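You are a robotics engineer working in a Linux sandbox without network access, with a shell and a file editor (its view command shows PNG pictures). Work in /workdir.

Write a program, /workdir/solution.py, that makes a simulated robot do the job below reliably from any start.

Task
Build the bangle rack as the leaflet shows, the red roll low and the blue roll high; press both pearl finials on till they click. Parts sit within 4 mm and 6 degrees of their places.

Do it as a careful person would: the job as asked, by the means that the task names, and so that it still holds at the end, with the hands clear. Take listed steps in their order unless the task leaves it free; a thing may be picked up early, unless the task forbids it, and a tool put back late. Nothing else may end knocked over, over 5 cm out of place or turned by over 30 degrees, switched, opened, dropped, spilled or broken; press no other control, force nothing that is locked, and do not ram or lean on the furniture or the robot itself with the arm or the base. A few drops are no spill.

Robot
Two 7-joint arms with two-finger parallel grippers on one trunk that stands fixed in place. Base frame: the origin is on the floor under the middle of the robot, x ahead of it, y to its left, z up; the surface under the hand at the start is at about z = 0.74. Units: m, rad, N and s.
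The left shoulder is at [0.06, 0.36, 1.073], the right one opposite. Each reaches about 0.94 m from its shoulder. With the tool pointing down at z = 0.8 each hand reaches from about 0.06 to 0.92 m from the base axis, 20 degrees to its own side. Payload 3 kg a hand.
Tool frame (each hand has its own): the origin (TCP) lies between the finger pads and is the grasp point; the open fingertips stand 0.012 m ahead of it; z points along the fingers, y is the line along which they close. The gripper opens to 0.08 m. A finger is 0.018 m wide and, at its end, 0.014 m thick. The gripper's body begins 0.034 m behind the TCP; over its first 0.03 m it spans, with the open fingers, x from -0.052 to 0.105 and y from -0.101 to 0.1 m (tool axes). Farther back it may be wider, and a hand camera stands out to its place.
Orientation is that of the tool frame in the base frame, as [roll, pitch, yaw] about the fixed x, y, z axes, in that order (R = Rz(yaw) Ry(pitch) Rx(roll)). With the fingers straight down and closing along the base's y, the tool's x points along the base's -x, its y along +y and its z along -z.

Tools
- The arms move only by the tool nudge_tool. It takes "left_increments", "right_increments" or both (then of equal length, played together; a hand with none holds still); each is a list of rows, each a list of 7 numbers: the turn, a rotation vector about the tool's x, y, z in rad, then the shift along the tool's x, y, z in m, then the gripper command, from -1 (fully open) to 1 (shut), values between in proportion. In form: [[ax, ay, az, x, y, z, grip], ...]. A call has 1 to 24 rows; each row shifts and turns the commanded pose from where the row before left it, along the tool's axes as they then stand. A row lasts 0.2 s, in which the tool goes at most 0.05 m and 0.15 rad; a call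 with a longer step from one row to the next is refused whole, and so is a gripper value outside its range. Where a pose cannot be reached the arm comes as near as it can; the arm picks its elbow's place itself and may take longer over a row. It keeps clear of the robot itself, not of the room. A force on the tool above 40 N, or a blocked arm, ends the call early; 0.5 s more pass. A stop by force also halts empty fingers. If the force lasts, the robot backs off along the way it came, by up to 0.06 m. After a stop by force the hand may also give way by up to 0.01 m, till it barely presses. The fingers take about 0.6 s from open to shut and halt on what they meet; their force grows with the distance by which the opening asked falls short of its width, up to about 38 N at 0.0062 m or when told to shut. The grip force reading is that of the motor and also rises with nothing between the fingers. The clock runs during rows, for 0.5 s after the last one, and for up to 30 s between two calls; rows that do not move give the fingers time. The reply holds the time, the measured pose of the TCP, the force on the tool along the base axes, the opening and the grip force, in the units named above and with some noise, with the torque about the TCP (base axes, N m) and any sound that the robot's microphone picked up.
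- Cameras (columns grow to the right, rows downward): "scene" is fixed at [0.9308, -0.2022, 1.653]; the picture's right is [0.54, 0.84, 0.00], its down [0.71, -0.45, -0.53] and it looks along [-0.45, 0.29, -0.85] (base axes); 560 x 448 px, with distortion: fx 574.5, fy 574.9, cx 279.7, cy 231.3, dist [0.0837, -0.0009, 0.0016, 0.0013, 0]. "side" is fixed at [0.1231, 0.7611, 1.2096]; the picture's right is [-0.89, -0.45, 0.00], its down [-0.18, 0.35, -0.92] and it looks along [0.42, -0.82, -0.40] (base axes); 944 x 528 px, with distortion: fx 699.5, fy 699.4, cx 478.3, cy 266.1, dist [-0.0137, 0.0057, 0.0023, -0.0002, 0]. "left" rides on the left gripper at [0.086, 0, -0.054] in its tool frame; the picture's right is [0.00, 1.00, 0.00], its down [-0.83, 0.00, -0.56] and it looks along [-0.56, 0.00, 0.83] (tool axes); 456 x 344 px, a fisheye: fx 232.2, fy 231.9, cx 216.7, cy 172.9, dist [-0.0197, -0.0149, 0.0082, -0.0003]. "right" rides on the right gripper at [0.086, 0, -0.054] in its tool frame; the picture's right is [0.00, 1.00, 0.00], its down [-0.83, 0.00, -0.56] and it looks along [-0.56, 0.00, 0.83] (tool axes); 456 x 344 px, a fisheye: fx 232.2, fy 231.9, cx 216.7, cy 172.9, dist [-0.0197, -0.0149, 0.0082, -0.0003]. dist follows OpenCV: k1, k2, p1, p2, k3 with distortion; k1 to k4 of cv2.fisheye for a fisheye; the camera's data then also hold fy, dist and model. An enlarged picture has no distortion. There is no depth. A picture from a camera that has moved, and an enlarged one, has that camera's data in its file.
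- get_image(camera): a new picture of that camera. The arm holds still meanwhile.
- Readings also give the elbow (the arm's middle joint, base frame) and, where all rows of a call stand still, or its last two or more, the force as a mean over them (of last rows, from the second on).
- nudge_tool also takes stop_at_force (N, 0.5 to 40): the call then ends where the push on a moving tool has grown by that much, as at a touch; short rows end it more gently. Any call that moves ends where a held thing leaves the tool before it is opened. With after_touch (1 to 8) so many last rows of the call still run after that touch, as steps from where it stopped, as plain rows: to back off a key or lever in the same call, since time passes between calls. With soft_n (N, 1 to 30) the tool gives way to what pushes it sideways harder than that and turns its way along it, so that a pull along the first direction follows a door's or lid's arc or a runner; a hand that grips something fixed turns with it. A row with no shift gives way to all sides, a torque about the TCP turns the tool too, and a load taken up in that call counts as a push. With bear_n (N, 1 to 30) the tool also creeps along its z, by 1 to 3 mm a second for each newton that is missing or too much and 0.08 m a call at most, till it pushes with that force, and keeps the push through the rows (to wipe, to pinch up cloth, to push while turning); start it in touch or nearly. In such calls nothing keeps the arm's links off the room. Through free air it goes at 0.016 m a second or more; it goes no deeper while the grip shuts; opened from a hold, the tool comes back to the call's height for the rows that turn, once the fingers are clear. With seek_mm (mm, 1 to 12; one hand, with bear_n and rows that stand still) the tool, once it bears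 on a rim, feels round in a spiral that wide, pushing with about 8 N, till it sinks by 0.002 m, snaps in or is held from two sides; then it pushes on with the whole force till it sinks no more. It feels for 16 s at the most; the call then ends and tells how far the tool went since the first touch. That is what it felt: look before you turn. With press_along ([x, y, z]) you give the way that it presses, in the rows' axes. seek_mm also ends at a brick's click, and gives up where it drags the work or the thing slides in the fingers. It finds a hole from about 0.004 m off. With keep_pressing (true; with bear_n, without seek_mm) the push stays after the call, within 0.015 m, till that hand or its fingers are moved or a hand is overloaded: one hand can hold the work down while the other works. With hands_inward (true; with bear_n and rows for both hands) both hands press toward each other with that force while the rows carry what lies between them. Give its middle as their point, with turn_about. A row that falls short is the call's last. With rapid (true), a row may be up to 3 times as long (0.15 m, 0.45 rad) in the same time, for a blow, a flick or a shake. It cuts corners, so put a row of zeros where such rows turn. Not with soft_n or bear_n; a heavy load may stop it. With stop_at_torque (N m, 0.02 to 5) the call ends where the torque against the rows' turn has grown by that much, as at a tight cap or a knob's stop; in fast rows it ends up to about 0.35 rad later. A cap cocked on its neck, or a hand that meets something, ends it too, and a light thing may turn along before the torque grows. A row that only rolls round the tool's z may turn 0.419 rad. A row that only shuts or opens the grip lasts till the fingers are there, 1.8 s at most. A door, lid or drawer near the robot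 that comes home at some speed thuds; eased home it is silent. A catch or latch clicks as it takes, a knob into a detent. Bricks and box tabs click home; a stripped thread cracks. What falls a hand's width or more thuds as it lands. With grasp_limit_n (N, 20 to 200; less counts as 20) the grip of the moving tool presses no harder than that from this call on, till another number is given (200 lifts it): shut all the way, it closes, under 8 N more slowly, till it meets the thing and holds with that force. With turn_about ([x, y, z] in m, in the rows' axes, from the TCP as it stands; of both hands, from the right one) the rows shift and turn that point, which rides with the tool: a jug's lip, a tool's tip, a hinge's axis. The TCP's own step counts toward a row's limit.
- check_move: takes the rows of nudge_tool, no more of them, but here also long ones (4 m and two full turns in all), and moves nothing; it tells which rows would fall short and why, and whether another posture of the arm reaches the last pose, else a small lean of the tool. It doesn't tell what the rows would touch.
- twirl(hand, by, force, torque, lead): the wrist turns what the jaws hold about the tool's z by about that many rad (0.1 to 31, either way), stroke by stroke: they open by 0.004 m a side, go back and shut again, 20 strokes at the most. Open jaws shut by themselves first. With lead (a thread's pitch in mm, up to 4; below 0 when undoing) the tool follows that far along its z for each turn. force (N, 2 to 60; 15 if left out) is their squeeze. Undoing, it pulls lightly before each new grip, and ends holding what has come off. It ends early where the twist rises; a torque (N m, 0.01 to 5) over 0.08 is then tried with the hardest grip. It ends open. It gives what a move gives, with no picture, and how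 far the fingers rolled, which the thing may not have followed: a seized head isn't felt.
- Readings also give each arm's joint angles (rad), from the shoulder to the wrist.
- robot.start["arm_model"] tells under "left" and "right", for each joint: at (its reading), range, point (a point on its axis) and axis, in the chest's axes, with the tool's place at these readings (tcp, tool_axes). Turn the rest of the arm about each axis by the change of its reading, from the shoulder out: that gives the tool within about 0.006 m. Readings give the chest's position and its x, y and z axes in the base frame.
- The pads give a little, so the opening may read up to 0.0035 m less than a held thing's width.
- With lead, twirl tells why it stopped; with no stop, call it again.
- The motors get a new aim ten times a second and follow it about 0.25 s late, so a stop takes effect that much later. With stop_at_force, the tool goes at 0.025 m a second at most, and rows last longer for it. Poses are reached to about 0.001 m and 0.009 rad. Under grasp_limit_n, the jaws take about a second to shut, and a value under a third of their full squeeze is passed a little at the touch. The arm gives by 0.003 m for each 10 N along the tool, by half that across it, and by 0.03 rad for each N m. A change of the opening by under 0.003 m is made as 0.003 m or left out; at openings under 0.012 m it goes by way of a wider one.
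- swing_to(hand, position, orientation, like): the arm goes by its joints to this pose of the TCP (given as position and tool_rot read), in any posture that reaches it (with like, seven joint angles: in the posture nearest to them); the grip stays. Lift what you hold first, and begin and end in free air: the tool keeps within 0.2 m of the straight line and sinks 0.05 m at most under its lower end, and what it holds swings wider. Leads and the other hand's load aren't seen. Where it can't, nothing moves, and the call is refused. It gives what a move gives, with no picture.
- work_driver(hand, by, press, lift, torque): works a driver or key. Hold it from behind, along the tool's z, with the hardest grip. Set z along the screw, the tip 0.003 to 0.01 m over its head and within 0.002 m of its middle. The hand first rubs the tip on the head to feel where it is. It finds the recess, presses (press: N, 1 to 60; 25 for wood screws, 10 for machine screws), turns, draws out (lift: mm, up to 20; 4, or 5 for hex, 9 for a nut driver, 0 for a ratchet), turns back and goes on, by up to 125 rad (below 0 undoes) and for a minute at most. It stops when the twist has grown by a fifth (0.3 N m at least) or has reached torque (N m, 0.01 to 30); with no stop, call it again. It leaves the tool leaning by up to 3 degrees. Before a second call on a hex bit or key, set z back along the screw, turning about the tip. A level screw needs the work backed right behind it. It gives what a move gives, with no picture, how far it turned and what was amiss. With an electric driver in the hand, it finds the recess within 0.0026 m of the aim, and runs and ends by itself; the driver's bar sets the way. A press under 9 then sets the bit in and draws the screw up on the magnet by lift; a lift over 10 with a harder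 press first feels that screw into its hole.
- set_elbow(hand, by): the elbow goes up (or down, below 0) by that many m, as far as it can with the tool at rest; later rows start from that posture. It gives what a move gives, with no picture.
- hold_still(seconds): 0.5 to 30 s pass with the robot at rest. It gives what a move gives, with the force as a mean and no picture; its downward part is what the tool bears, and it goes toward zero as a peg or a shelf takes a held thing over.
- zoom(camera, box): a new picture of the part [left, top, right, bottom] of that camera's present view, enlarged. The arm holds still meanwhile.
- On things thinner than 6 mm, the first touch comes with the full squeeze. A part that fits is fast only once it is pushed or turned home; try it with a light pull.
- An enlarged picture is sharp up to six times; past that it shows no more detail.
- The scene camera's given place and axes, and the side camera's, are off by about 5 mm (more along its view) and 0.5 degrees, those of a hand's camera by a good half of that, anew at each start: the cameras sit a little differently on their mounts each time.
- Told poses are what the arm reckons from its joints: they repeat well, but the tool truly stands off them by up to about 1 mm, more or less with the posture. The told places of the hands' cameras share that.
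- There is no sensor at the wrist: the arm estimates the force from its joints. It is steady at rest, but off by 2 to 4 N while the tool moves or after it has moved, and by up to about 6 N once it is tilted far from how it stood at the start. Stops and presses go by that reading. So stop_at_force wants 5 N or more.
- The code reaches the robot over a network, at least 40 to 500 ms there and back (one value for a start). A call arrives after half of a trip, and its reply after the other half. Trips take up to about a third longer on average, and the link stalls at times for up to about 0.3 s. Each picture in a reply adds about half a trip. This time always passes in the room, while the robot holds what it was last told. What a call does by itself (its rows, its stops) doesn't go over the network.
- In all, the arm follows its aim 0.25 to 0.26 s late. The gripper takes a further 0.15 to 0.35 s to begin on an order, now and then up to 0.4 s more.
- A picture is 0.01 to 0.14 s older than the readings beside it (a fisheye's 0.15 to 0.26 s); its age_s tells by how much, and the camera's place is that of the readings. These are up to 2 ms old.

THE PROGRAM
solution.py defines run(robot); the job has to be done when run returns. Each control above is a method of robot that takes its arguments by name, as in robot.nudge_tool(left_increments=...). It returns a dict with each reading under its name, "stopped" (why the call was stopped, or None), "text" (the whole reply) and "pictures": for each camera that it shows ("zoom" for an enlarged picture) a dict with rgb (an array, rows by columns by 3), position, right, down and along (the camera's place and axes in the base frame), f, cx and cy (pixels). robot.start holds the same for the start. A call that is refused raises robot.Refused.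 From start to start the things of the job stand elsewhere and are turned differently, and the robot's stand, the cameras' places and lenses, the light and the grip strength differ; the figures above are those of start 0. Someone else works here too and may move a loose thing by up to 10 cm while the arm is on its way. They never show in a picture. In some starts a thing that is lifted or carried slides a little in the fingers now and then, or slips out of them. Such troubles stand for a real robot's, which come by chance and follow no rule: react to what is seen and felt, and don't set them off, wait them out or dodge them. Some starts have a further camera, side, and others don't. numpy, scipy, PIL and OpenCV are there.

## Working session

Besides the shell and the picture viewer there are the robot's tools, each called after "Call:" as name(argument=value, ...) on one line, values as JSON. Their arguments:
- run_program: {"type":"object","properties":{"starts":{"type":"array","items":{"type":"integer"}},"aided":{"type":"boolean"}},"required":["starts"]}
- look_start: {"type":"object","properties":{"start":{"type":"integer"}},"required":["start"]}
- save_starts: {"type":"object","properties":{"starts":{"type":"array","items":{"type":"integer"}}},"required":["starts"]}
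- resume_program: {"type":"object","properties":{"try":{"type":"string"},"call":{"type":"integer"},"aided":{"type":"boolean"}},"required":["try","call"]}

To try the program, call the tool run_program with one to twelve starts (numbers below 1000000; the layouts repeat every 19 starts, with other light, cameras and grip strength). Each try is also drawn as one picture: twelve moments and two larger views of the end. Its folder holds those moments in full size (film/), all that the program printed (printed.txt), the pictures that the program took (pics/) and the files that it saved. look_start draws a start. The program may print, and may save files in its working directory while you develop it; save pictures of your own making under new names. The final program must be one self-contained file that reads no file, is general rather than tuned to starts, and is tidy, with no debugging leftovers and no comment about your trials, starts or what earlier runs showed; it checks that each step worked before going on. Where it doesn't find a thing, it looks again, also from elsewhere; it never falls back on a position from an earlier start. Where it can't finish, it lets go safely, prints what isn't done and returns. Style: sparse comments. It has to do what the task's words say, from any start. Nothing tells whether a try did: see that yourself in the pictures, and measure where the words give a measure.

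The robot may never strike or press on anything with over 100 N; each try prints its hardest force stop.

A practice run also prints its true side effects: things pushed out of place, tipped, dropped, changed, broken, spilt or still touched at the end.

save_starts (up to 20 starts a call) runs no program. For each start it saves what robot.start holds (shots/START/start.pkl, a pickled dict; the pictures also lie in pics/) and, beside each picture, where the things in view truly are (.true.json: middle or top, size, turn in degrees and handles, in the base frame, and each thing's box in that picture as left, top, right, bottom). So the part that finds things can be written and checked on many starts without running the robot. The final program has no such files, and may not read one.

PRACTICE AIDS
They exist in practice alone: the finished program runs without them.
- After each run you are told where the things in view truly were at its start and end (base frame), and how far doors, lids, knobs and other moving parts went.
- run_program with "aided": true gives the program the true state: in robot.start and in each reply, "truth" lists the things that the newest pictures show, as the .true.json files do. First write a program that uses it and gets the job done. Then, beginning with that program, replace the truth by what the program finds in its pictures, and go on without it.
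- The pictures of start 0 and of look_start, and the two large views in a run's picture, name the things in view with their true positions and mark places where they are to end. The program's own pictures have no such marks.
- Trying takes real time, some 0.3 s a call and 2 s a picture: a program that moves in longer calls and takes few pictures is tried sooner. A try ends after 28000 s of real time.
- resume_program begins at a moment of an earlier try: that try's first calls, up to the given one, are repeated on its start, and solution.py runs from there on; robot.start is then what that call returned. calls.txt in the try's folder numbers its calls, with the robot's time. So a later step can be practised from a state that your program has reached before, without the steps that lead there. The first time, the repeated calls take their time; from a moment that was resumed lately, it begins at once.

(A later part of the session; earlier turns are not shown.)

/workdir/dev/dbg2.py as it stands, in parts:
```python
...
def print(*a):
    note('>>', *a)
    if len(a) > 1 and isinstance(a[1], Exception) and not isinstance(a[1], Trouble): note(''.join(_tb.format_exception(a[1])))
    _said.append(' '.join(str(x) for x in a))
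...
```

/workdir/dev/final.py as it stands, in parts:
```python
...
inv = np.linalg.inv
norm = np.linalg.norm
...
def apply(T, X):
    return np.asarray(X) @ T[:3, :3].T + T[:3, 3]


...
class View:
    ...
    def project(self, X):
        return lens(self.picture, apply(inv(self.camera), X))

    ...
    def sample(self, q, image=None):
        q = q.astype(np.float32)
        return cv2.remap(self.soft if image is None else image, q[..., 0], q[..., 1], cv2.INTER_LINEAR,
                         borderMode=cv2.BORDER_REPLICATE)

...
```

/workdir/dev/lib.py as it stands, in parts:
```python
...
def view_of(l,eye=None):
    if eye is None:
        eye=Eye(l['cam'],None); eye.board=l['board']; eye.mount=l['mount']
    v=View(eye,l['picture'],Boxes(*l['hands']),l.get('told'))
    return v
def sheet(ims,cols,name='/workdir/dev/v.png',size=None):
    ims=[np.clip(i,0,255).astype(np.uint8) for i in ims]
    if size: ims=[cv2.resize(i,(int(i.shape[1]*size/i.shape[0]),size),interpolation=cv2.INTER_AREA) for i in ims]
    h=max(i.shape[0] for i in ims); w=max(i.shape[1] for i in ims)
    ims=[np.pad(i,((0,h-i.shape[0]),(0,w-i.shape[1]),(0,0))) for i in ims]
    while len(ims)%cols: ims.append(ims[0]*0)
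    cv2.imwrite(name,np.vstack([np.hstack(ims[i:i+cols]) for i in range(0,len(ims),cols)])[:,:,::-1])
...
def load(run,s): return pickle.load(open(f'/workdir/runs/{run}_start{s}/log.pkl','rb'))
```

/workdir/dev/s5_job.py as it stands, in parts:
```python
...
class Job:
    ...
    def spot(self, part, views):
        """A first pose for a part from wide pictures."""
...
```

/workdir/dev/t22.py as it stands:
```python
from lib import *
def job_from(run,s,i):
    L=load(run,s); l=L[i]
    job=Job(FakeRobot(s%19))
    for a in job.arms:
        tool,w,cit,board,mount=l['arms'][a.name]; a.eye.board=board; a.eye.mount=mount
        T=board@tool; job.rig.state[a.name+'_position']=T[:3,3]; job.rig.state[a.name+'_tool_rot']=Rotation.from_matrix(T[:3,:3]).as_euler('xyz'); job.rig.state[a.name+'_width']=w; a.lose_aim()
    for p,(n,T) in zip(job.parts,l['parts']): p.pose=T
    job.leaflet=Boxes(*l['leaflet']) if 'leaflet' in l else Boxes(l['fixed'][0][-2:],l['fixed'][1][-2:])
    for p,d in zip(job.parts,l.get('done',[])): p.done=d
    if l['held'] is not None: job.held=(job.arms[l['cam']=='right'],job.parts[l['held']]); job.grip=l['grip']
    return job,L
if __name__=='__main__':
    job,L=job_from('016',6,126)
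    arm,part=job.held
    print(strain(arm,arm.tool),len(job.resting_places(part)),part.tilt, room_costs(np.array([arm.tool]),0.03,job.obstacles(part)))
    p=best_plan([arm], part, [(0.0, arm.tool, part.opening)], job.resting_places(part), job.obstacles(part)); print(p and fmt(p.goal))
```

```bash
cd /workdir; for s in 12; do echo == $s; grep -A75 -m1 "^>> trouble" runs/021_start$s/notes.txt | grep -v "spot False" | grep -v confirm | cut -c1-190; done
```

```text
== 12
>> trouble: FORCED DROP right end f0.73 at [ 17. -94. 183.]
#198 t318 recover 
#202 t322 spot True right end L41 sh 0.59 est [  25.1 -184.1   52.8] err [-1.9  0.9 20.8] yaw -101.0 tilt 80
#205 t326 study False right end L42 sh 0.59 est [  25.1 -184.1   52.8] err [-1.9  0.9 20.8] yaw -101.0 tilt 80 off 189.2
#208 t329 spot True right end L43 sh 0.96 est [  27.  -186.1   33. ] err [-0.  -1.1  1. ] yaw -101.0 tilt 80
#217 t346 study True right end L45 sh 0.99 est [  26.8 -185.4   33. ] err [-0.2 -0.4  1. ] yaw -101.0 tilt 80 off 197.9
#217 take right end right c8.36 hand [  70.6 -235.5   49.2    1.6    0.     0.2] w0.072 to [  71. -312.] t90
#225 t360 touch False tool [  70.  -235.3   48.5] F [0.2 1.1 1.8]
#229 t364 check_hold right end L47 sh 0.94 est [  26.2 -184.6   62.5] err [ 0.2 -0.6  0.5] yaw -98.0 tilt 80 tool [  70.1 -235.2   78.4] F [ 0.2 -0.3 -0.8] w 0.0492 grip [-126.    44.6    8.
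#230 t368 bring [  70.8 -311.6   -8. ] [1571.    0.    0.]
#232 t369 check_hold right end L48 sh 0.96 est [  75.8 -381.5   17.1] err [-0.2 -0.5  1.1] yaw -79.0 tilt 90 tool [ 116.1 -437.5   24.9] F [-0.4  0.   0.8] w 0.0492 grip [-126.6   44.6    7.
#234 t374 touch False tool [ 116.4 -437.6    0.5] F [-0.8 -0.9  4.8]
#248 t392 study True right end L50 sh 0.91 est [  76.2 -382.3   -7.8] err [ 0.2 -0.3  0.2] yaw 169.0 tilt 90 off 405.6
#248 take right end right c8.47 hand [ 116.3 -437.1    2.9    1.6   -0.     0.3] w0.072 to [ -39. -312.] t90
#254 t401 touch False tool [ 115.2 -437.2    1.9] F [ 0.7 -0.8  0. ]
#258 t405 check_hold right end L52 sh 0.95 est [  75.5 -381.2   23.3] err [-0.5 -0.2  1.3] yaw -59.0 tilt 90 tool [ 115.9 -436.6   32.7] F [-0.4  0.5 -1.3] w 0.0492 grip [-124.2   45.4  -22.
#259 t408 bring [ -39.2 -311.6   -8. ] [1571.    0.    0.]
#261 t409 check_hold right end L53 sh 0.98 est [ -34.3 -382.4   17.8] err [-0.3  0.6  0.8] yaw -112.0 tilt 89 tool [   6.1 -437.8   27.7] F [-0.3 -0.7 -0.6] w 0.0492 grip [-124.4   45.2  -22
#263 t414 touch True tool [   6.2 -437.4    2.4] F [ 0.  -0.6  0.9]
#275 t429 study True right end L55 sh 0.91 est [ -33.6 -382.8   -7.5] err [ 0.4 -0.8  0.5] yaw 169.0 tilt 90 off 401.8
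#275 take right end right c8.54 hand [ -38.5 -319.8    3.2    1.6   -0.    -0.3] w0.072 to [  16. -354.] t90
#283 t442 touch False tool [ -37.8 -320.2    2.9] F [-0.7 -0.8  0.5]
#287 t446 check_hold right end L57 sh 0.90 est [ -33.6 -383.8   21.5] err [ 0.4 -0.8 -0.5] yaw 98.0 tilt 90 tool [ -38.  -320.4   32.5] F [-1.4  0.4 -0.5] w 0.0494 grip [-3.5  0.1 12.4]
#288 t450 bring [  16.1 -353.8   -8. ] [1412.  815.  815.]
#290 t451 check_hold right end L58 sh 0.93 est [  79.4 -384.6   12.7] err [ 1.4 -0.6 -0.3] yaw 153.0 tilt 94 tool [  22.1 -357.2   27.7] F [-0.7  0.6  0.7] w 0.0492 grip [-3.8 -0.3 11.7] cpu
#292 t458 touch True tool [  22.  -356.9    2.3] F [-0.1  0.4 -0.3]
#305 t477 study True right end L60 sh 0.92 est [  79.3 -383.9   -7.6] err [0.3 0.1 0.4] yaw -131.0 tilt 90 off 409.4
#305 take right end right c8.36 hand [ 146.9 -377.     3.1   -0.5    0.     0.2] w0.072 to [ -94. -354.] t90
#313 t492 touch False tool [ 146.7 -377.     3. ] F [-0.6  0.5  0.3]
#317 t496 check_hold right end L62 sh 0.84 est [  78.5 -384.3   21.7] err [-0.5 -0.3 -0.3] yaw 8.0 tilt 90 tool [ 146.4 -377.5   32.8] F [-1.4  0.4 -1.7] w 0.0492 grip [119.1 -45.3  41.3] cp
#318 t501 bring [ -93.9 -353.8   -8. ] [1412.  815.  815.]
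#320 t502 check_hold right end L63 sh 0.92 est [ -30.4 -384.8   17.2] err [-0.4 -0.8  0.2] yaw 98.0 tilt 90 tool [  37.5 -377.5   28.4] F [1.2 1.  0.9] w 0.0492 grip [119.1 -45.3  41.5]
#322 t506 touch True tool [  37.9 -377.4    3.2] F [-1.4  1.   2.3]
#335 t526 study True right end L65 sh 0.90 est [ -29.6 -384.4   -7.7] err [ 0.4 -0.4  0.3] yaw -131.0 tilt 90 off 391.2
#335 take right end right c10.24 hand [  38.  -377.2    3.1   -0.5    0.     0.2] w0.072 to [  16. -354.] t90
#343 t542 touch False tool [  38.5 -377.     2.1] F [0.6 0.8 1.8]
#347 t546 check_hold right end L67 sh 0.92 est [ -30.1 -384.6   22.1] err [-0.1 -0.6  0.1] yaw 46.0 tilt 90 tool [  38.3 -377.6   32.5] F [ 0.   1.5 -1.8] w 0.0492 grip [119.6 -45.8  41.1]
#348 t548 bring [  16.1 -353.8   -8. ] [1412.  815.  815.]
#350 t550 check_hold right end L68 sh 0.86 est [  80.2 -385.    17. ] err [ 0.2 -0.   0. ] yaw 30.0 tilt 90 tool [ 148.6 -378.    27.4] F [-2.1  1.  -0.9] w 0.0492 grip [119.7 -45.8  41.1]
#352 t555 touch True tool [ 148.3 -377.5    2.1] F [-1.3 -0.2  0.5]
>> trouble: the right end does not get into its place
#355 t559 recover 
#365 t572 study True right end L70 sh 0.91 est [  80.  -384.2   -7.5] err [ 0.  -0.2  0.5] yaw -131.0 tilt 90 off 409.9
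#365 take right end right c10.36 hand [ 147.7 -377.1    3.1   -0.5   -0.     0.2] w0.072 to [ -94. -354.] t90
#373 t588 touch False tool [ 148.  -376.9    2.3] F [-1.  -0.4  1.5]
#377 t592 check_hold right end L72 sh 0.83 est [  79.7 -384.5   22.6] err [-0.3 -0.5 -0.4] yaw 24.0 tilt 90 tool [ 147.6 -377.    32.8] F [ 0.3  0.9 -0.4] w 0.0494 grip [119.6 -45.3  40. ] c
#378 t597 bring [ -93.9 -353.8   -8. ] [1412.  815.  815.]
#380 t598 check_hold right end L73 sh 0.92 est [ -29.9 -384.5   16.5] err [ 0.1 -0.5  0.5] yaw 106.0 tilt 90 tool [  38.1 -377.6   26.7] F [0.6 1.1 0. ] w 0.0494 grip [119.6 -45.3  40.1]
#382 t602 touch True tool [  38.2 -377.2    2.2] F [0.  0.3 1.1]
#395 t622 study True right end L75 sh 0.91 est [ -29.9 -383.5   -8. ] err [0.1 0.5 0. ] yaw -131.0 tilt 90 off 390.3
#395 take right end right c10.71 hand [ -86.8 -356.1    2.8    2.6   -0.    -0.3] w0.072 to [ -39. -312.] t90
#401 t631 touch False tool [ -86.1 -357.1    2.3] F [ 1.  -0.1  0.3]
#405 t635 check_hold right end L77 sh 0.94 est [ -28.8 -384.7   21.4] err [ 1.2 -0.7  0.4] yaw 158.0 tilt 90 tool [ -86.  -357.1   31.7] F [-0.1  0.4 -1.6] w 0.0492 grip [-3.9 -0.1 11.8]
#406 t638 bring [ -39.2 -311.6   -8. ] [1571.    0.    0.]
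#408 t639 check_hold right end L78 sh 0.90 est [ -34.3 -381.8   16.9] err [ 0.7 -0.8 -0.1] yaw 64.0 tilt 90 tool [ -39.3 -318.5   27.3] F [0.6 1.6 1.3] w 0.0492 grip [-3.9 -0.1 11.8]
#410 t644 touch True tool [ -39.1 -318.3    2. ] F [-2.   0.4  2. ]
#422 t659 study True right end L80 sh 0.91 est [ -34.4 -380.9   -7.8] err [-0.4 -0.9  0.2] yaw 169.0 tilt 90 off 400.1
#422 take right end right c10.52 hand [ -39.4 -317.9    3.1    1.6    0.    -0.3] w0.072 to [  71. -312.] t90
#430 t672 touch False tool [ -39.2 -318.7    2.5] F [0.3 0.3 1.6]
#434 t676 check_hold right end L82 sh 0.90 est [ -34.1 -381.8   22.2] err [-0.1 -0.8  0.2] yaw 89.0 tilt 90 tool [ -39.  -319.1   33.2] F [ 0.3  1.1 -1.3] w 0.0492 grip [-4.2  0.  12.6]
#435 t679 bring [  70.8 -311.6   -8. ] [1571.    0.    0.]
#437 t680 check_hold right end L83 sh 0.84 est [  75.9 -382.    16.4] err [-0.1 -1.  -0.6] yaw 87.0 tilt 90 tool [  71.2 -319.1   27.5] F [-0.1  1.4  0.3] w 0.0492 grip [-4.2 -0.1 12.4] cpu2
#439 t687 touch True tool [  71.8 -319.2    2.9] F [0.  0.9 2.1]
#451 t704 study True right end L85 sh 0.92 est [  75.9 -380.6   -7.8] err [-0.1 -0.6  0.2] yaw 170.0 tilt 90 off 404.0
#451 take right end right c12.10 hand [  70.4 -317.6    0.7    1.6   -0.     0. ] w0.072 to [  71. -347.] t151
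#457 t713 touch False tool [  70.2 -317.8    1. ] F [0.1 0.1 0.9]
#461 t717 check_hold right end L87 sh 0.85 est [  76.7 -381.5   21.4] err [-0.3 -0.5 -0.6] yaw 88.0 tilt 90 tool [  71.  -318.    30.4] F [-0.1  0.2 -2.3] w 0.0492 grip [-7.  -0.1  9. ] cpu2
```

```bash
cd /workdir; echo == 4; grep -A45 -m1 "^>> trouble" runs/021_start4/notes.txt | grep -v "spot False" | grep -v confirm | cut -c1-200; echo == 12;  grep -A22 "^#461 t717" runs/021_start12/notes.txt | cut -c1-200; echo == 14; grep -B3 -A3 -m1 "not reach" runs/021_start14/notes.txt | cut -c1-250
```

```text
== 4
>> trouble: FORCED DROP right end f0.67 at [  22. -100.  156.]
#161 t290 recover 
#165 t295 spot True right end L34 sh 0.99 est [-41.5 -76.2  25.6] err [-0.5 -1.2 -0.4] yaw -24.0 tilt 90
#174 t310 study True right end L36 sh 0.89 est [-41.7 -75.2  26.7] err [-0.7 -0.2  0.7] yaw -24.0 tilt 90 off 179.7
#174 take right end right c12.28 hand [  -0.9 -123.5   38.4   -0.8    0.     0.7] w0.072 to [  56. -356.] t151
#180 t321 touch False tool [  -1.2 -124.3   37.1] F [ 1.4  0.2 -0.4]
#184 t325 check_hold right end L38 sh 0.99 est [-41.2 -75.8  55.6] err [-0.2 -0.8 -0.4] yaw 137.0 tilt 90 tool [  -0.7 -124.3   67.2] F [-0.3  0.4 -1.4] w 0.0493 grip [-13.2   0.1   3.9]
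#186 t335 bring [  56.2 -355.6  112.9] [-1413.  2447.  -625.]
#188 t336 check_hold right end L39 sh 1.00 est [  82.5 -376.3   75.5] err [-1.5 -1.3  0.5] yaw -30.0 tilt 151 tool [  67.6 -362.1  136.3] F [ 0.8  0.6 -1.1] w 0.0493 grip [-13.2   0.2   4. ]
#189 t340 touch False tool [  68.3 -361.7  110.8] F [-0.1  2.3  2.7]
#196 t349 study False right end L40 sh 1.00 est [  83.1 -376.5   50.1] err [ 13.1 -14.5  41.1] yaw -39.0 tilt 106 off 400.3
#212 t372 spot True right end L45 sh 0.50 est [  45.9 -147.4   70.4] err [-24.1 214.6  61.4] yaw -39.0 tilt 106
#215 t377 study False right end L46 sh 0.50 est [  45.9 -147.4   70.4] err [-24.1 214.6  61.4] yaw -39.0 tilt 106 off 85.8
#245 t425 spot True right end L55 sh 0.51 est [  3.3 -74.8  74.3] err [  -1.7 -149.8    0.3] yaw -90.0 tilt 0
#249 t430 study False right end L56 sh 0.51 est [  3.3 -74.8  74.3] err [  -1.7 -149.8    0.3] yaw -90.0 tilt 0 off 1.9
#283 t486 spot True right end L65 sh 0.51 est [  2.6 -75.1  74.4] err [  -2.4 -150.1    0.4] yaw -90.0 tilt 0
>> trouble: the right end cannot be made out
#283 t486 recover 
#287 t492 study False right end L66 sh 0.51 est [  2.6 -75.1  74.4] err [  -2.4 -150.1    0.4] yaw -90.0 tilt 0 off 2.6
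#300 t514 spot True right end L69 sh 0.51 est [  44.9 -147.5   70.4] err [-25.1 214.5  61.4] yaw -39.0 tilt 106
#303 t518 study False right end L70 sh 0.51 est [  44.9 -147.5   70.4] err [-25.1 214.5  61.4] yaw -39.0 tilt 106 off 85.2
== 12
#461 t717 check_hold right end L87 sh 0.85 est [  76.7 -381.5   21.4] err [-0.3 -0.5 -0.6] yaw 88.0 tilt 90 tool [  71.  -318.    30.4] F [-0.1  0.2 -2.3] w 0.0492 grip [-7.  -0.1  9. ] cpu2.8
   #462 nudge_tool ['the right wrist leant on something, up to 54 N', 'stopped in row 15 (right hand): the arm was blocked; the commanded pose is now the measured one']
>> trouble: the right hand was stopped: stopped in row 15 (right hand): the arm was blocked; the commanded pose is now the measured one
   #463 nudge_tool ['the right wrist leant on something, up to 13 N']
#465 t726 check_hold right end L88 sh 0.91 est [  76.4 -380.3   97.9] err [ 0.4 -1.3 -1.1] yaw 90.0 tilt 148 tool [  71.1 -354.7  156.8] F [-0.1  1.4  0.8] w 0.0492 grip [-6.9 -0.   9. ]
   #466 nudge_tool ['the right wrist leant on something, up to 18 N', 'stopped in row 3 (right hand): the arm was blocked; the commanded pose is now the measured one']
   #467 nudge_tool ['the right wrist leant on something, up to 22 N', 'stopped in row 4 (right hand): the arm was blocked; the commanded pose is now the measured one']
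   #468 nudge_tool ['the right wrist leant on something, up to 24 N', 'stopped in row 6 (right hand): the arm was blocked (hand on something outside); the commanded pose is now the measured one']
   #469 nudge_tool ['the right wrist leant on something, up to 12 N', 'stopped in row 17 (right hand): TOUCH']
#470 t736 touch True tool [  72.2 -353.6  101.1] F [-0.9  2.3  1.3]
   #471 nudge_tool ['heard: thud']
   #472 nudge_tool ['the right wrist leant on something, up to 33 N']
#473 t741 recover 
#477 t747 spot False right end L89 sh 0.91 
#480 t750 spot False right end L90 sh 0.91 
#483 t753 spot False right end L91 sh 0.91 
#486 t758 spot False right end L92 sh 0.91 
#489 t762 spot True right end L93 sh 0.51 est [  44.6 -147.2   70.3] err [  39.6 -222.2   -3.7] yaw -90.0 tilt 0
#492 t766 study False right end L94 sh 0.51 est [  44.6 -147.2   70.3] err [  39.6 -222.2   -3.7] yaw -90.0 tilt 0 off 84.0
#495 t770 spot False right end L95 sh 0.51 
#498 t773 spot False right end L96 sh 0.51 
#502 t780 spot False right end L97 sh 0.51 
#506 t786 spot True right end L98 sh 0.51 est [  45.8 -147.2   70.4] err [  40.8 -222.2   -3.6] yaw -90.0 tilt 0
== 14
   #653 nudge_tool ['right hand out of reach, approached as far as the arm can: row 15 (row 15: the arm is stretched; short by 0.005 m and 0.087 rad)']
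   #655 nudge_tool ['right hand out of reach, approached as far as the arm can: row 1 (row 1: the arm is stretched; short by 0.006 m and 0.087 rad)']
   #657 nudge_tool ['right hand out of reach, approached as far as the arm can: row 1 (row 1: the arm is stretched; short by 0.007 m and 0.087 rad)']
>> trouble: the right hand does not reach its aim
#658 t1035 recover 
#666 t1045 study True tie rail L134 sh 0.83 est [56.1 17.1 77.7] err [-0.9  0.1  0.7] yaw -69.0 tilt 121 off 137.2
#666 t1045 in_the_way ['right end', 'left end']
```

```bash
cd /workdir/dev; cat > t43.py <<'EOF'
from lib import *
ims=[]
for run,s in (('021',12),('021',4),('021',10)):
    L=load(run,s)
    c=[l for l in L if l['picture'].get('model')=='fisheye']
    l=min(c,key=lambda l:l['told'][1,3]); v=view_of(l); B=l['board']
    xs,ys=np.arange(0.1,1.1,0.002),np.arange(-0.9,0.1,0.002)
    X=np.stack(np.broadcast_arrays(xs[:,None],ys[None],0.74),-1)
    im=v.sample(v.project(apply(inv(B),X))).astype(np.uint8).copy()
    for y in (-0.7,-0.6,-0.5): cv2.line(im,(int((y+.9)/.002),0),(int((y+.9)/.002),499),(255,0,0),1)
    for x in (0.2,0.3): cv2.line(im,(0,int((x-.1)/.002)),(499,int((x-.1)/.002)),(0,0,255),1)
    ims.append(im)
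sheet(ims,3)
EOF
python3 t43.py
```

```text
(no output)
```

View /workdir/dev/v.png

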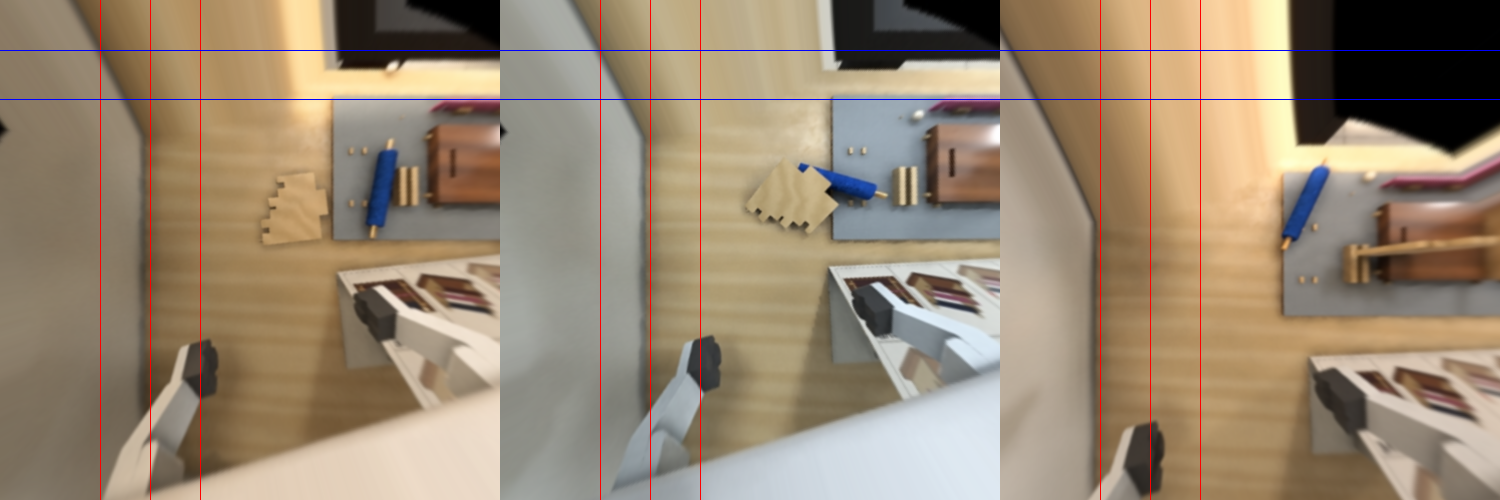

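```bash
cd /workdir/dev; cat > t44.py <<'EOF'
# fallen plates: make_out from consecutive wide views
from t22 import *
CASES=[(13,0,27),(6,0,25),(10,1,35),(12,1,41),(4,1,34),(7,2,43),(14,2,43),(2,2,None),(0,2,None),(4,1,41),(12,1,89)]
KEY={0:'rack end',1:'rack end',2:'tie rail'}
def centre(part): return apply(part.pose,(0.005,0,0.0705) if isinstance(part,End) else (0,0,0.014))
def case(s,k,i0,count):
    L=load('021',s)
    if i0 is None: i0=next(i for i,l in enumerate(L) if i>20 and l['parts'][k][1] is None)
    job,_=job_from('021',s,i0); part=job.parts[k]; job.held=None
    W=[l for l in L[i0:i0+16] if l['picture'].get('model')=='fisheye'][:5]
    ts=[np.array(t['centre'])-L[i0]['P'] for l in W for t in l['truth'] if t['name']==KEY[k]]
    if k<2 and job.parts[1-k].pose is not None: ts=[t for t in ts if norm(t-centre(job.parts[1-k]))>0.01]
    true=ts[0]; part.last=true+[0.01,0.02,0.03]; out=[]
    for a in range(max(1,len(W)-count+1)):
        t0=time.time(); ok=job.spot(part,[view_of(l) for l in W[a:a+count]])
        out.append('%.0fmm/%.2f'%(norm(centre(part)-true)*1e3,part.share) if ok else '-')
    print(s,part.name,np.round(true*1e3),len(W),' '.join(out),'%.1fs'%(time.time()-t0),flush=True)
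if __name__=='__main__':
    for c in CASES: case(*c,int(sys.argv[1]))
EOF
(python3 t44.py 2 > o0.txt 2>&1 & python3 t44.py 3 > o1.txt 2>&1; wait); cat o0.txt; echo; cat o1.txt
```

```text
13 left end [ 94. 137.  72.] 5 - - - - 1.1s
6 left end [ 26. 112.  70.] 5 - - - - 1.0s
10 right end [  21. -113.   86.] 5 - - - - 1.0s
12 right end [  27. -185.   32.] 2 1mm/0.95 1.0s
4 right end [-41. -75.  26.] 5 - - - - 0.3s
7 tie rail [-88.  -1.  14.] 1 82mm/0.85 0.6s
14 tie rail [-66.   0.  36.] 4 47mm/0.65 1mm/0.63 10mm/0.64 1.5s
2 tie rail [-87.   0.  14.] 2 2mm/0.97 1.4s
0 tie rail [-66.   1.  36.] 2 1mm/0.88 1.7s
4 right end [  70. -362.    9.] 5 - - - - 0.3s
12 right end [  78. -360.   -8.] 5 - - - - 0.6s

13 left end [ 94. 137.  72.] 5 2mm/0.57 - - 1.6s
6 left end [ 26. 112.  70.] 5 - - - 1.6s
10 right end [  21. -113.   86.] 5 - - - 1.5s
12 right end [  27. -185.   32.] 2 1mm/0.95 1.1s
4 right end [-41. -75.  26.] 5 - - - 0.5s
7 tie rail [-88.  -1.  14.] 1 82mm/0.85 0.7s
14 tie rail [-66.   0.  36.] 4 12mm/0.67 6mm/0.62 2.5s
2 tie rail [-87.   0.  14.] 2 2mm/0.97 1.6s
0 tie rail [-66.   1.  36.] 2 1mm/0.88 1.7s
4 right end [  70. -362.    9.] 5 - - - 0.5s
12 right end [  78. -360.   -8.] 5 - - - 0.7s
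```

```bash
cd /workdir/dev; wc -l s*.py dbg*.py; cat mk.sh; cat s1_geom.py
```

```text
   338 s1_geom.py
   212 s2_see.py
   233 s2b_find.py
   348 s3_arm.py
   309 s4_parts.py
   668 s5_job.py
    10 sheet.py
    12 sheet2.py
    13 slip.py
  2195 solution_017.py
    35 dbg.py
    84 dbg2.py
  4457 total
cd /workdir/dev; cat s1_geom.py s2_see.py s2b_find.py s3_arm.py s4_parts.py s5_job.py > final.py; cat final.py dbg.py dbg2.py $1 > ../solution.py; python3 -m py_compile ../solution.py
"""Builds the bangle rack: ends into the plinth, tie rail, red roll, blue roll, two finials.

Places are kept in the board's frame: origin on the work board under the plinth's middle,
x away from the robot, y to its left, z up. Poses are 4 x 4 matrices.
"""
import copy
from itertools import islice, product

import cv2
import numpy as np
from scipy.ndimage import uniform_filter1d
from scipy.signal import fftconvolve
from scipy.spatial.transform import Rotation

MM = 1e-3
PI = np.pi
inv = np.linalg.inv
norm = np.linalg.norm

BOARD_HEIGHT = 0.752
TABLE = -12 * MM
PLINTH_TOP = 22 * MM
SLOT_Y = 75 * MM
TAB = 18 * MM
SEAT = PLINTH_TOP - TAB
PEG = np.array([60, 0, 141]) * MM
END_TOP = 133 * MM
RAIL_FLOOR = 99 * MM
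RAIL_NOTCH = 14 * MM
ROLL_NOTCH = {'red': (-42 * MM, 78 * MM), 'blue': (42 * MM, 118 * MM)}
ROLL_R, ROLL_HALF, AXLE_R, AXLE_HALF = 15 * MM, 68 * MM, 5 * MM, 91 * MM
RIBS_R = 14.6 * MM
PEARL_R, PEARL_FLAT = 9 * MM, 7 * MM
TIP = 12 * MM
HIGH = 0.25
APPROACH = 0.03
SAG = 0.02


class Trouble(Exception):
    pass


class OutOfReach(Trouble):
    pass


MISHAPS = Trouble, ArithmeticError, ValueError, cv2.error


# ---------------------------------------------------------------- geometry

def pose(p=(0, 0, 0), r=(0, 0, 0)):
    T = np.eye(4)
    T[:3, :3] = Rotation.from_rotvec(np.array(r, float)).as_matrix()
    T[:3, 3] = p
    return T


def pose6(x):
    return pose(x[:3], x[3:6])


def frame(axes, p):
    u, _, v = np.linalg.svd(np.array(axes, float).T)
    T = np.eye(4)
    T[:3, :3], T[:3, 3] = u @ v, p
    return T


def placed(x, y, z=0.0, yaw=0.0):
    return pose((x, y, z), (0, 0, yaw))


def raised(T, dz):
    return pose((0, 0, dz)) @ T


def turn_of(T):
    return Rotation.from_matrix(T[:3, :3]).as_rotvec()


def apply(T, X):
    return np.asarray(X) @ T[:3, :3].T + T[:3, 3]


def unit(v):
    return v / np.maximum(norm(v, axis=-1, keepdims=True), 1e-12)


def wrap(a):
    return (a + PI) % (2 * PI) - PI


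DOWN = pose(r=(0, PI, 0))


def hand_pose(p, yaw=0.0, lean=(0.0, 0.0)):
    """Fingers down, the camera looking along yaw; lean[1] < 0 points the fingers that way too."""
    return pose(p, (0, 0, yaw)) @ pose(r=(lean[0], lean[1], 0)) @ DOWN


def tilt_of(hand):
    return np.arccos(np.clip(-np.asarray(hand)[..., 2, 2], -1, 1))


class Boxes:
    """A set of oriented boxes."""

    def __init__(self, frames=(), halves=()):
        self.frames = np.array(frames, float).reshape(-1, 4, 4)
        self.halves = np.array(halves, float).reshape(-1, 3)

    @staticmethod
    def of(*spans):
        """From (x0, x1, y0, y1, z0, z1) in mm."""
        s = np.array(spans, float).reshape(-1, 3, 2) * MM
        return Boxes([pose(c) for c in s.mean(2)], np.abs(s[..., 1] - s[..., 0]) / 2)

    def __add__(self, other):
        return Boxes(np.concatenate([self.frames, other.frames]), np.concatenate([self.halves, other.halves]))

    def at(self, T):
        return Boxes(T @ self.frames, self.halves)

    def local(self, X):
        return (X[None] - self.frames[:, None, :3, 3]) @ self.frames[:, :3, :3]

    def distance(self, X):
        if not len(self.halves):
            return np.full(len(X), 1.0)
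        d = np.abs(self.local(X)) - self.halves[:, None]
        return (norm(np.maximum(d, 0), axis=2) + np.minimum(d.max(2), 0)).min(0)

    def hide(self, X, eye, shrink=0.6 * MM):
        if not len(self.halves):
            return np.zeros(len(X), bool)
        a = self.local(X)
        d = self.local(eye[None]) - a
        d[np.abs(d) < 1e-9] = 1e-9
        h = self.halves[:, None] - shrink
        t0, t1 = (-h - a) / d, (h - a) / d
        enter, leave = np.minimum(t0, t1).max(2), np.maximum(t0, t1).min(2)
        return ((enter < leave) & (leave > 0) & (enter < 1)).any(0)

    def gaps(self, other, most):
        """For each of these boxes, how far it is at least from the other set (by separating axes)."""
        gaps = np.full(len(self.halves), most)
        t = other.local(self.frames[:, :3, 3])
        m, n = np.nonzero(norm(np.maximum(np.abs(t) - other.halves[:, None], 0), axis=2) < norm(self.halves, axis=1) + most)
        t, a, b = t[m, n], other.halves[m], self.halves[n]
        R = other.frames[m, :3, :3].transpose(0, 2, 1) @ self.frames[n, :3, :3]
        A = np.abs(R)
        gap = np.maximum((np.abs(t) - a - (A * b[:, None]).sum(2)).max(1),
                         (np.abs((R * t[..., None]).sum(1)) - b - (A * a[..., None]).sum(1)).max(1))
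        for i, i1, i2 in ((0, 1, 2), (1, 2, 0), (2, 0, 1)):
            for j, j1, j2 in ((0, 1, 2), (1, 2, 0), (2, 0, 1)):
                apart = (np.abs(t[:, i2] * R[:, i1, j] - t[:, i1] * R[:, i2, j]) - a[:, i1] * A[:, i2, j]
                         - a[:, i2] * A[:, i1, j] - b[:, j1] * A[:, i, j2] - b[:, j2] * A[:, i, j1])
                length = np.sqrt(np.maximum(1 - R[:, i, j] ** 2, 1e-9))
                gap = np.where(length > 0.05, np.maximum(gap, apart / length), gap)
        np.minimum.at(gaps, n, gap)
        return gaps

    def corners(self):
        signs = np.array(list(product((-1, 1), repeat=3)))
        return (signs * self.halves[:, None]) @ self.frames[:, :3, :3].transpose(0, 2, 1) + self.frames[:, None, :3, 3]

    def skin(self, count=120):
        """Points spread evenly over the surface, and their normals."""
        random = np.random.default_rng(0)
        areas = (self.halves.prod(1, keepdims=True) / self.halves).ravel()
        box, axis = np.divmod(random.choice(len(areas), 30 * count, p=areas / areas.sum()), 3)
        out = np.eye(3)[axis] * random.choice([-1, 1], (len(box), 1))
        local = np.where(out == 0, random.uniform(-1, 1, out.shape), out) * self.halves[box]
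        points, normals = [np.einsum('nij,nj->ni', self.frames[box, :3, :3], v) for v in (local, out)]
        points += self.frames[box, :3, 3]
        keep = np.flatnonzero(self.distance(points + 0.2 * MM * normals) > 0.1 * MM)[:count]
        return points[keep], normals[keep]

    def lowest(self, poses):
        up = np.einsum('...i,bij->...bj', poses[..., 2, :], self.frames)
        return (up[..., 3] - (np.abs(up[..., :3]) * self.halves).sum(-1)).min(-1)

    def clearance(self, poses, other, most=0.02):
        """The gap to the other set with these boxes at each of the poses."""
        flat = np.reshape(poses, (-1, 1, 4, 4))
        out = [np.zeros(0)]
        for i in range(0, len(flat), 200):
            part = flat[i:i + 200]
            moved = Boxes(part @ self.frames, np.tile(self.halves, (len(part), 1)))
            out.append(moved.gaps(other, most).reshape(len(part), -1).min(1))
        return np.concatenate(out).reshape(np.shape(poses)[:-2])


class Shape:
    """A solid with points along its edges, for fitting to pictures."""
    roughness = 0.4 * MM

    def __init__(self, edges, boxes, step=3.0):
        self.boxes = boxes
        self.skin = boxes.skin()
        rows = []
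        for a, b, n1, n2 in edges:
            a, b = np.array(a, float), np.array(b, float)
            length = norm(b - a)
            if length < 4:
                continue
            spare = min(0.35, 2.0 / length)
            for t in np.linspace(spare, 1 - spare, max(2, int(length / step))):
                rows.append([(a + t * (b - a)) * MM, (b - a) / length, n1, n2])
        self.points, self.tangents, self.n1, self.n2 = np.array(rows, float).transpose(1, 0, 2)

    def outline(self, eye):
        return self.points, self.tangents

    def visible(self, eye):
        v = unit(eye - self.points)
        f1, f2 = np.sum(v * self.n1, 1), np.sum(v * self.n2, 1)
        return (np.maximum(f1, f2) > 0.05) & ~self.boxes.hide(self.points, eye)


class Roll:
    """A thick cylinder on a thin axle, along x."""
    roughness = 0.9 * MM

    def __init__(self):
        half = ROLL_HALF / MM
        body = Boxes.of((-half, half, -15, 15, -6.2, 6.2))
        body = sum((body.at(pose(r=(k * PI / 4, 0, 0))) for k in range(4)), Boxes())
        self.boxes, self.skin = body + Boxes.of((-91, 91, -5, 5, -5, 5)), body.skin()
        stub = np.linspace(ROLL_HALF + 3 * MM, AXLE_HALF - 2 * MM, 8)
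        lines = [(x, RIBS_R) for x in np.linspace(-1, 1, 26) * (ROLL_HALF - 3 * MM)]
        lines += [(x, AXLE_R) for x in np.concatenate([stub, -stub])]
        self.lines = np.array([(x, r, s) for x, r in lines for s in (1, -1)])
        rims = (ROLL_HALF, RIBS_R, 32), (ROLL_HALF, AXLE_R, 20), (AXLE_HALF, AXLE_R, 20)
        self.rims = np.array([(s * x, r, a) for s in (1, -1) for x, r, n in rims for a in np.arange(n) * 2 * PI / n])
        self.points = self.outline(np.array([0, 0, 1.0]))[0][::3]

    def outline(self, eye):
        x, r, s = self.lines.T
        grazing = s * np.arccos(np.minimum(r / np.hypot(eye[1], eye[2]), 1))
        x, r, a = np.concatenate([np.stack([x, r, grazing], 1), self.rims]).T
        a = a + np.arctan2(eye[2], eye[1])
        tangents = np.stack([0 * a, -np.sin(a), np.cos(a)], 1)
        tangents[:len(s)] = 1, 0, 0
        return np.stack([x, r * np.cos(a), r * np.sin(a)], 1), tangents

    def visible(self, eye):
        P = self.outline(eye)[0]
        v = eye - P
        side, cap = np.sum(v[:, 1:] * P[:, 1:], 1) > -1e-9, v[:, 0] * P[:, 0] > 0
        thick, root = norm(P[:, 1:], axis=1) > 2 * AXLE_R, np.isclose(np.abs(P[:, 0]), ROLL_HALF)
        seen = np.where(root, np.where(thick, side != cap, side & cap), side | cap)
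        t = (np.sign(P[:, 0]) * ROLL_HALF - P[:, 0]) / (v[:, 0] + 1e-12)
        behind = ~thick & (t > 1e-6) & (norm((P + t[:, None] * v)[:, 1:], axis=1) < ROLL_R + MM)
        return seen & ~behind & ~(thick & root & cap & (np.abs(np.cross(P, eye)[:, 0]) < 7 * MM * norm(eye[1:])))


class Pearl:
    """A ball; its flat and its hole face along -z."""
    roughness = 0.4 * MM

    def __init__(self):
        cube = Boxes.of((-9, 9, -3.8, 3.8, -7, 9))
        self.boxes = sum((cube.at(placed(0, 0, 0, k * PI / 4)) for k in range(4)), Boxes())
        self.points = np.concatenate([np.eye(3), -np.eye(3)]) * PEARL_R

    def outline(self, eye):
        d = norm(eye)
        u = unit(np.cross(eye, [0.61, 0.79, 0.03]))
        v = np.cross(eye / d, u)
        a = (np.arange(48) * PI / 24)[:, None]
        ring = np.cos(a) * u + np.sin(a) * v
        return eye * (PEARL_R / d) ** 2 + ring * PEARL_R * np.sqrt(1 - (PEARL_R / d) ** 2), np.cross(eye / d, ring)

    def visible(self, eye):
        return self.outline(eye)[0][:, 2] > -PEARL_FLAT


def plate_edges(corners, half):
    """Edges of a plate in the x-z plane; corners run anticlockwise."""
    c = np.array(corners, float)
    d = unit(np.roll(c, -1, 0) - c)
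    out = np.stack([d[:, 1], 0 * d[:, 0], -d[:, 0]], 1)
    edges = []
    for i, (a, b) in enumerate(zip(c, np.roll(c, -1, 0))):
        edges += [((a[0], s * half, a[1]), (b[0], s * half, b[1]), out[i], (0, s, 0)) for s in (1, -1)]
        if d[i - 1, 0] * d[i, 1] - d[i - 1, 1] * d[i, 0] > 0.9:
            edges.append(((a[0], -half, a[1]), (a[0], half, a[1]), out[i - 1], out[i]))
    return edges


def rim_edges(cx, cy, hx, hy, z):
    c = [(cx - hx, cy - hy, z), (cx + hx, cy - hy, z), (cx + hx, cy + hy, z), (cx - hx, cy + hy, z)]
    return [(c[i - 1], c[i], (0, 0, 1), (0, 0, 1)) for i in range(4)]


def notch(x, half, top, floor, bevel=2):
    return [(x + half + bevel, top), (x + half, top - np.sign(top - floor) * bevel), (x + half, floor),
            (x - half, floor), (x - half, top - np.sign(top - floor) * bevel), (x - half - bevel, top)]


PLINTH = Shape(rim_edges(0, 0, 70, 100, 22) + rim_edges(0, 75, 25.5, 4.5, 22) + rim_edges(0, -75, 25.5, 4.5, 22),
               Boxes.of((-70, 70, -100, 100, 0, 22)))
BOARD = Shape(rim_edges(0, 0, 140, 280, 0), Boxes.of((-140, 140, -280, 280, -12, 0)), step=8)
END = Shape(plate_edges([(-23, 0), (23, 0), (25, 2), (25, 18), (70, 18), (70, 133)]
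                        + notch(42, 5.6, 133, 118) + [(20, 133), (20, 113)]
                        + notch(0, 2.5, 113, 99) + [(-20, 113), (-20, 93)]
                        + notch(-42, 5.6, 93, 78) + [(-56, 93), (-60, 89), (-60, 18), (-25, 18), (-25, 2)], 4),
            Boxes.of((-25, 25, -4, 4, 0, 20), (-60, 70, -4, 4, 18, 78), (-60, -47.6, -4, 4, 76, 93),
                     (-36.4, 70, -4, 4, 76, 93), (-20, 70, -4, 4, 91, 99), (-20, -2.5, -4, 4, 97, 113),
                     (2.5, 70, -4, 4, 97, 113), (20, 70, -4, 4, 111, 118), (20, 36.4, -4, 4, 116, 133),
                     (47.6, 70, -4, 4, 116, 133), (57.5, 62.5, -2.5, 2.5, 131, 141)))
RAIL = Shape(plate_edges([(-95, 0)] + notch(-75, 4.5, 0, 14)[::-1] + notch(75, 4.5, 0, 14)[::-1]
                         + [(95, 0), (95, 28), (-95, 28)], 2),
             Boxes.of((-95, 95, -2, 2, 14, 28), (-70.5, 70.5, -2, 2, 0, 16), (-95, -79.5, -2, 2, 0, 16),
                      (79.5, 95, -2, 2, 0, 16)))
ROLL, PEARL = Roll(), Pearl()
FIXTURES = Boxes.of(*[span for s in (1, -1) for span in (
    (10, 70, s * 154.5, s * 166.5, 0, 18), (10, 70, s * 133.5, s * 145.5, 0, 18),
    (-120.5, -112.5, s * 28, s * 52, 0, 12), (-107.5, -99.5, s * 28, s * 52, 0, 12),
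    *[(x - 5, x + 5, s * (y - 3), s * (y + 3), 0, 7) for x in (-30, 70) for y in (222, 248)],
    *[(x - 3.5, x + 3.5, s * (y - 3.5), s * (y + 3.5), 0, 13) for x, y in ((-74, 85), (74, 85), (-55, 104), (55, 104))],
    (-97, -93, s * 148, s * 152, 0, 5))])
LEAFLET = Boxes.of((-4, 30, -220, 220, -5, 335)).at(pose(r=(0, 0.62, 0))) + Boxes.of((0, 200, -215, 215, 0, 4))
GROUND = Boxes.of((-600, 600, -900, 900, -60, -12))


def gripper(width, camera=True):
    """The hand as boxes in the tool frame."""
    w = width / MM / 2
    fingers = [span for s in (1, -1) for span in
               ((-9, 9, s * w, s * (w + 14), -8, 12), (-10, 10, s * (w + 3), s * (w + 20), -16, -7),
                (-10.5, 10.5, s * (w + 6), s * (w + 27), -36, -15))]
    mount = [(66, 106, -20, 20, -85, -34), (20, 80, -10, 10, -112, -62)] if camera else []
    return Boxes.of(*fingers, (-32, 32, -101, 101, -105, -34), (-53, -20, -24, 24, -90, -34),
                    (-55, 55, -55, 55, -290, -105), *mount)
```

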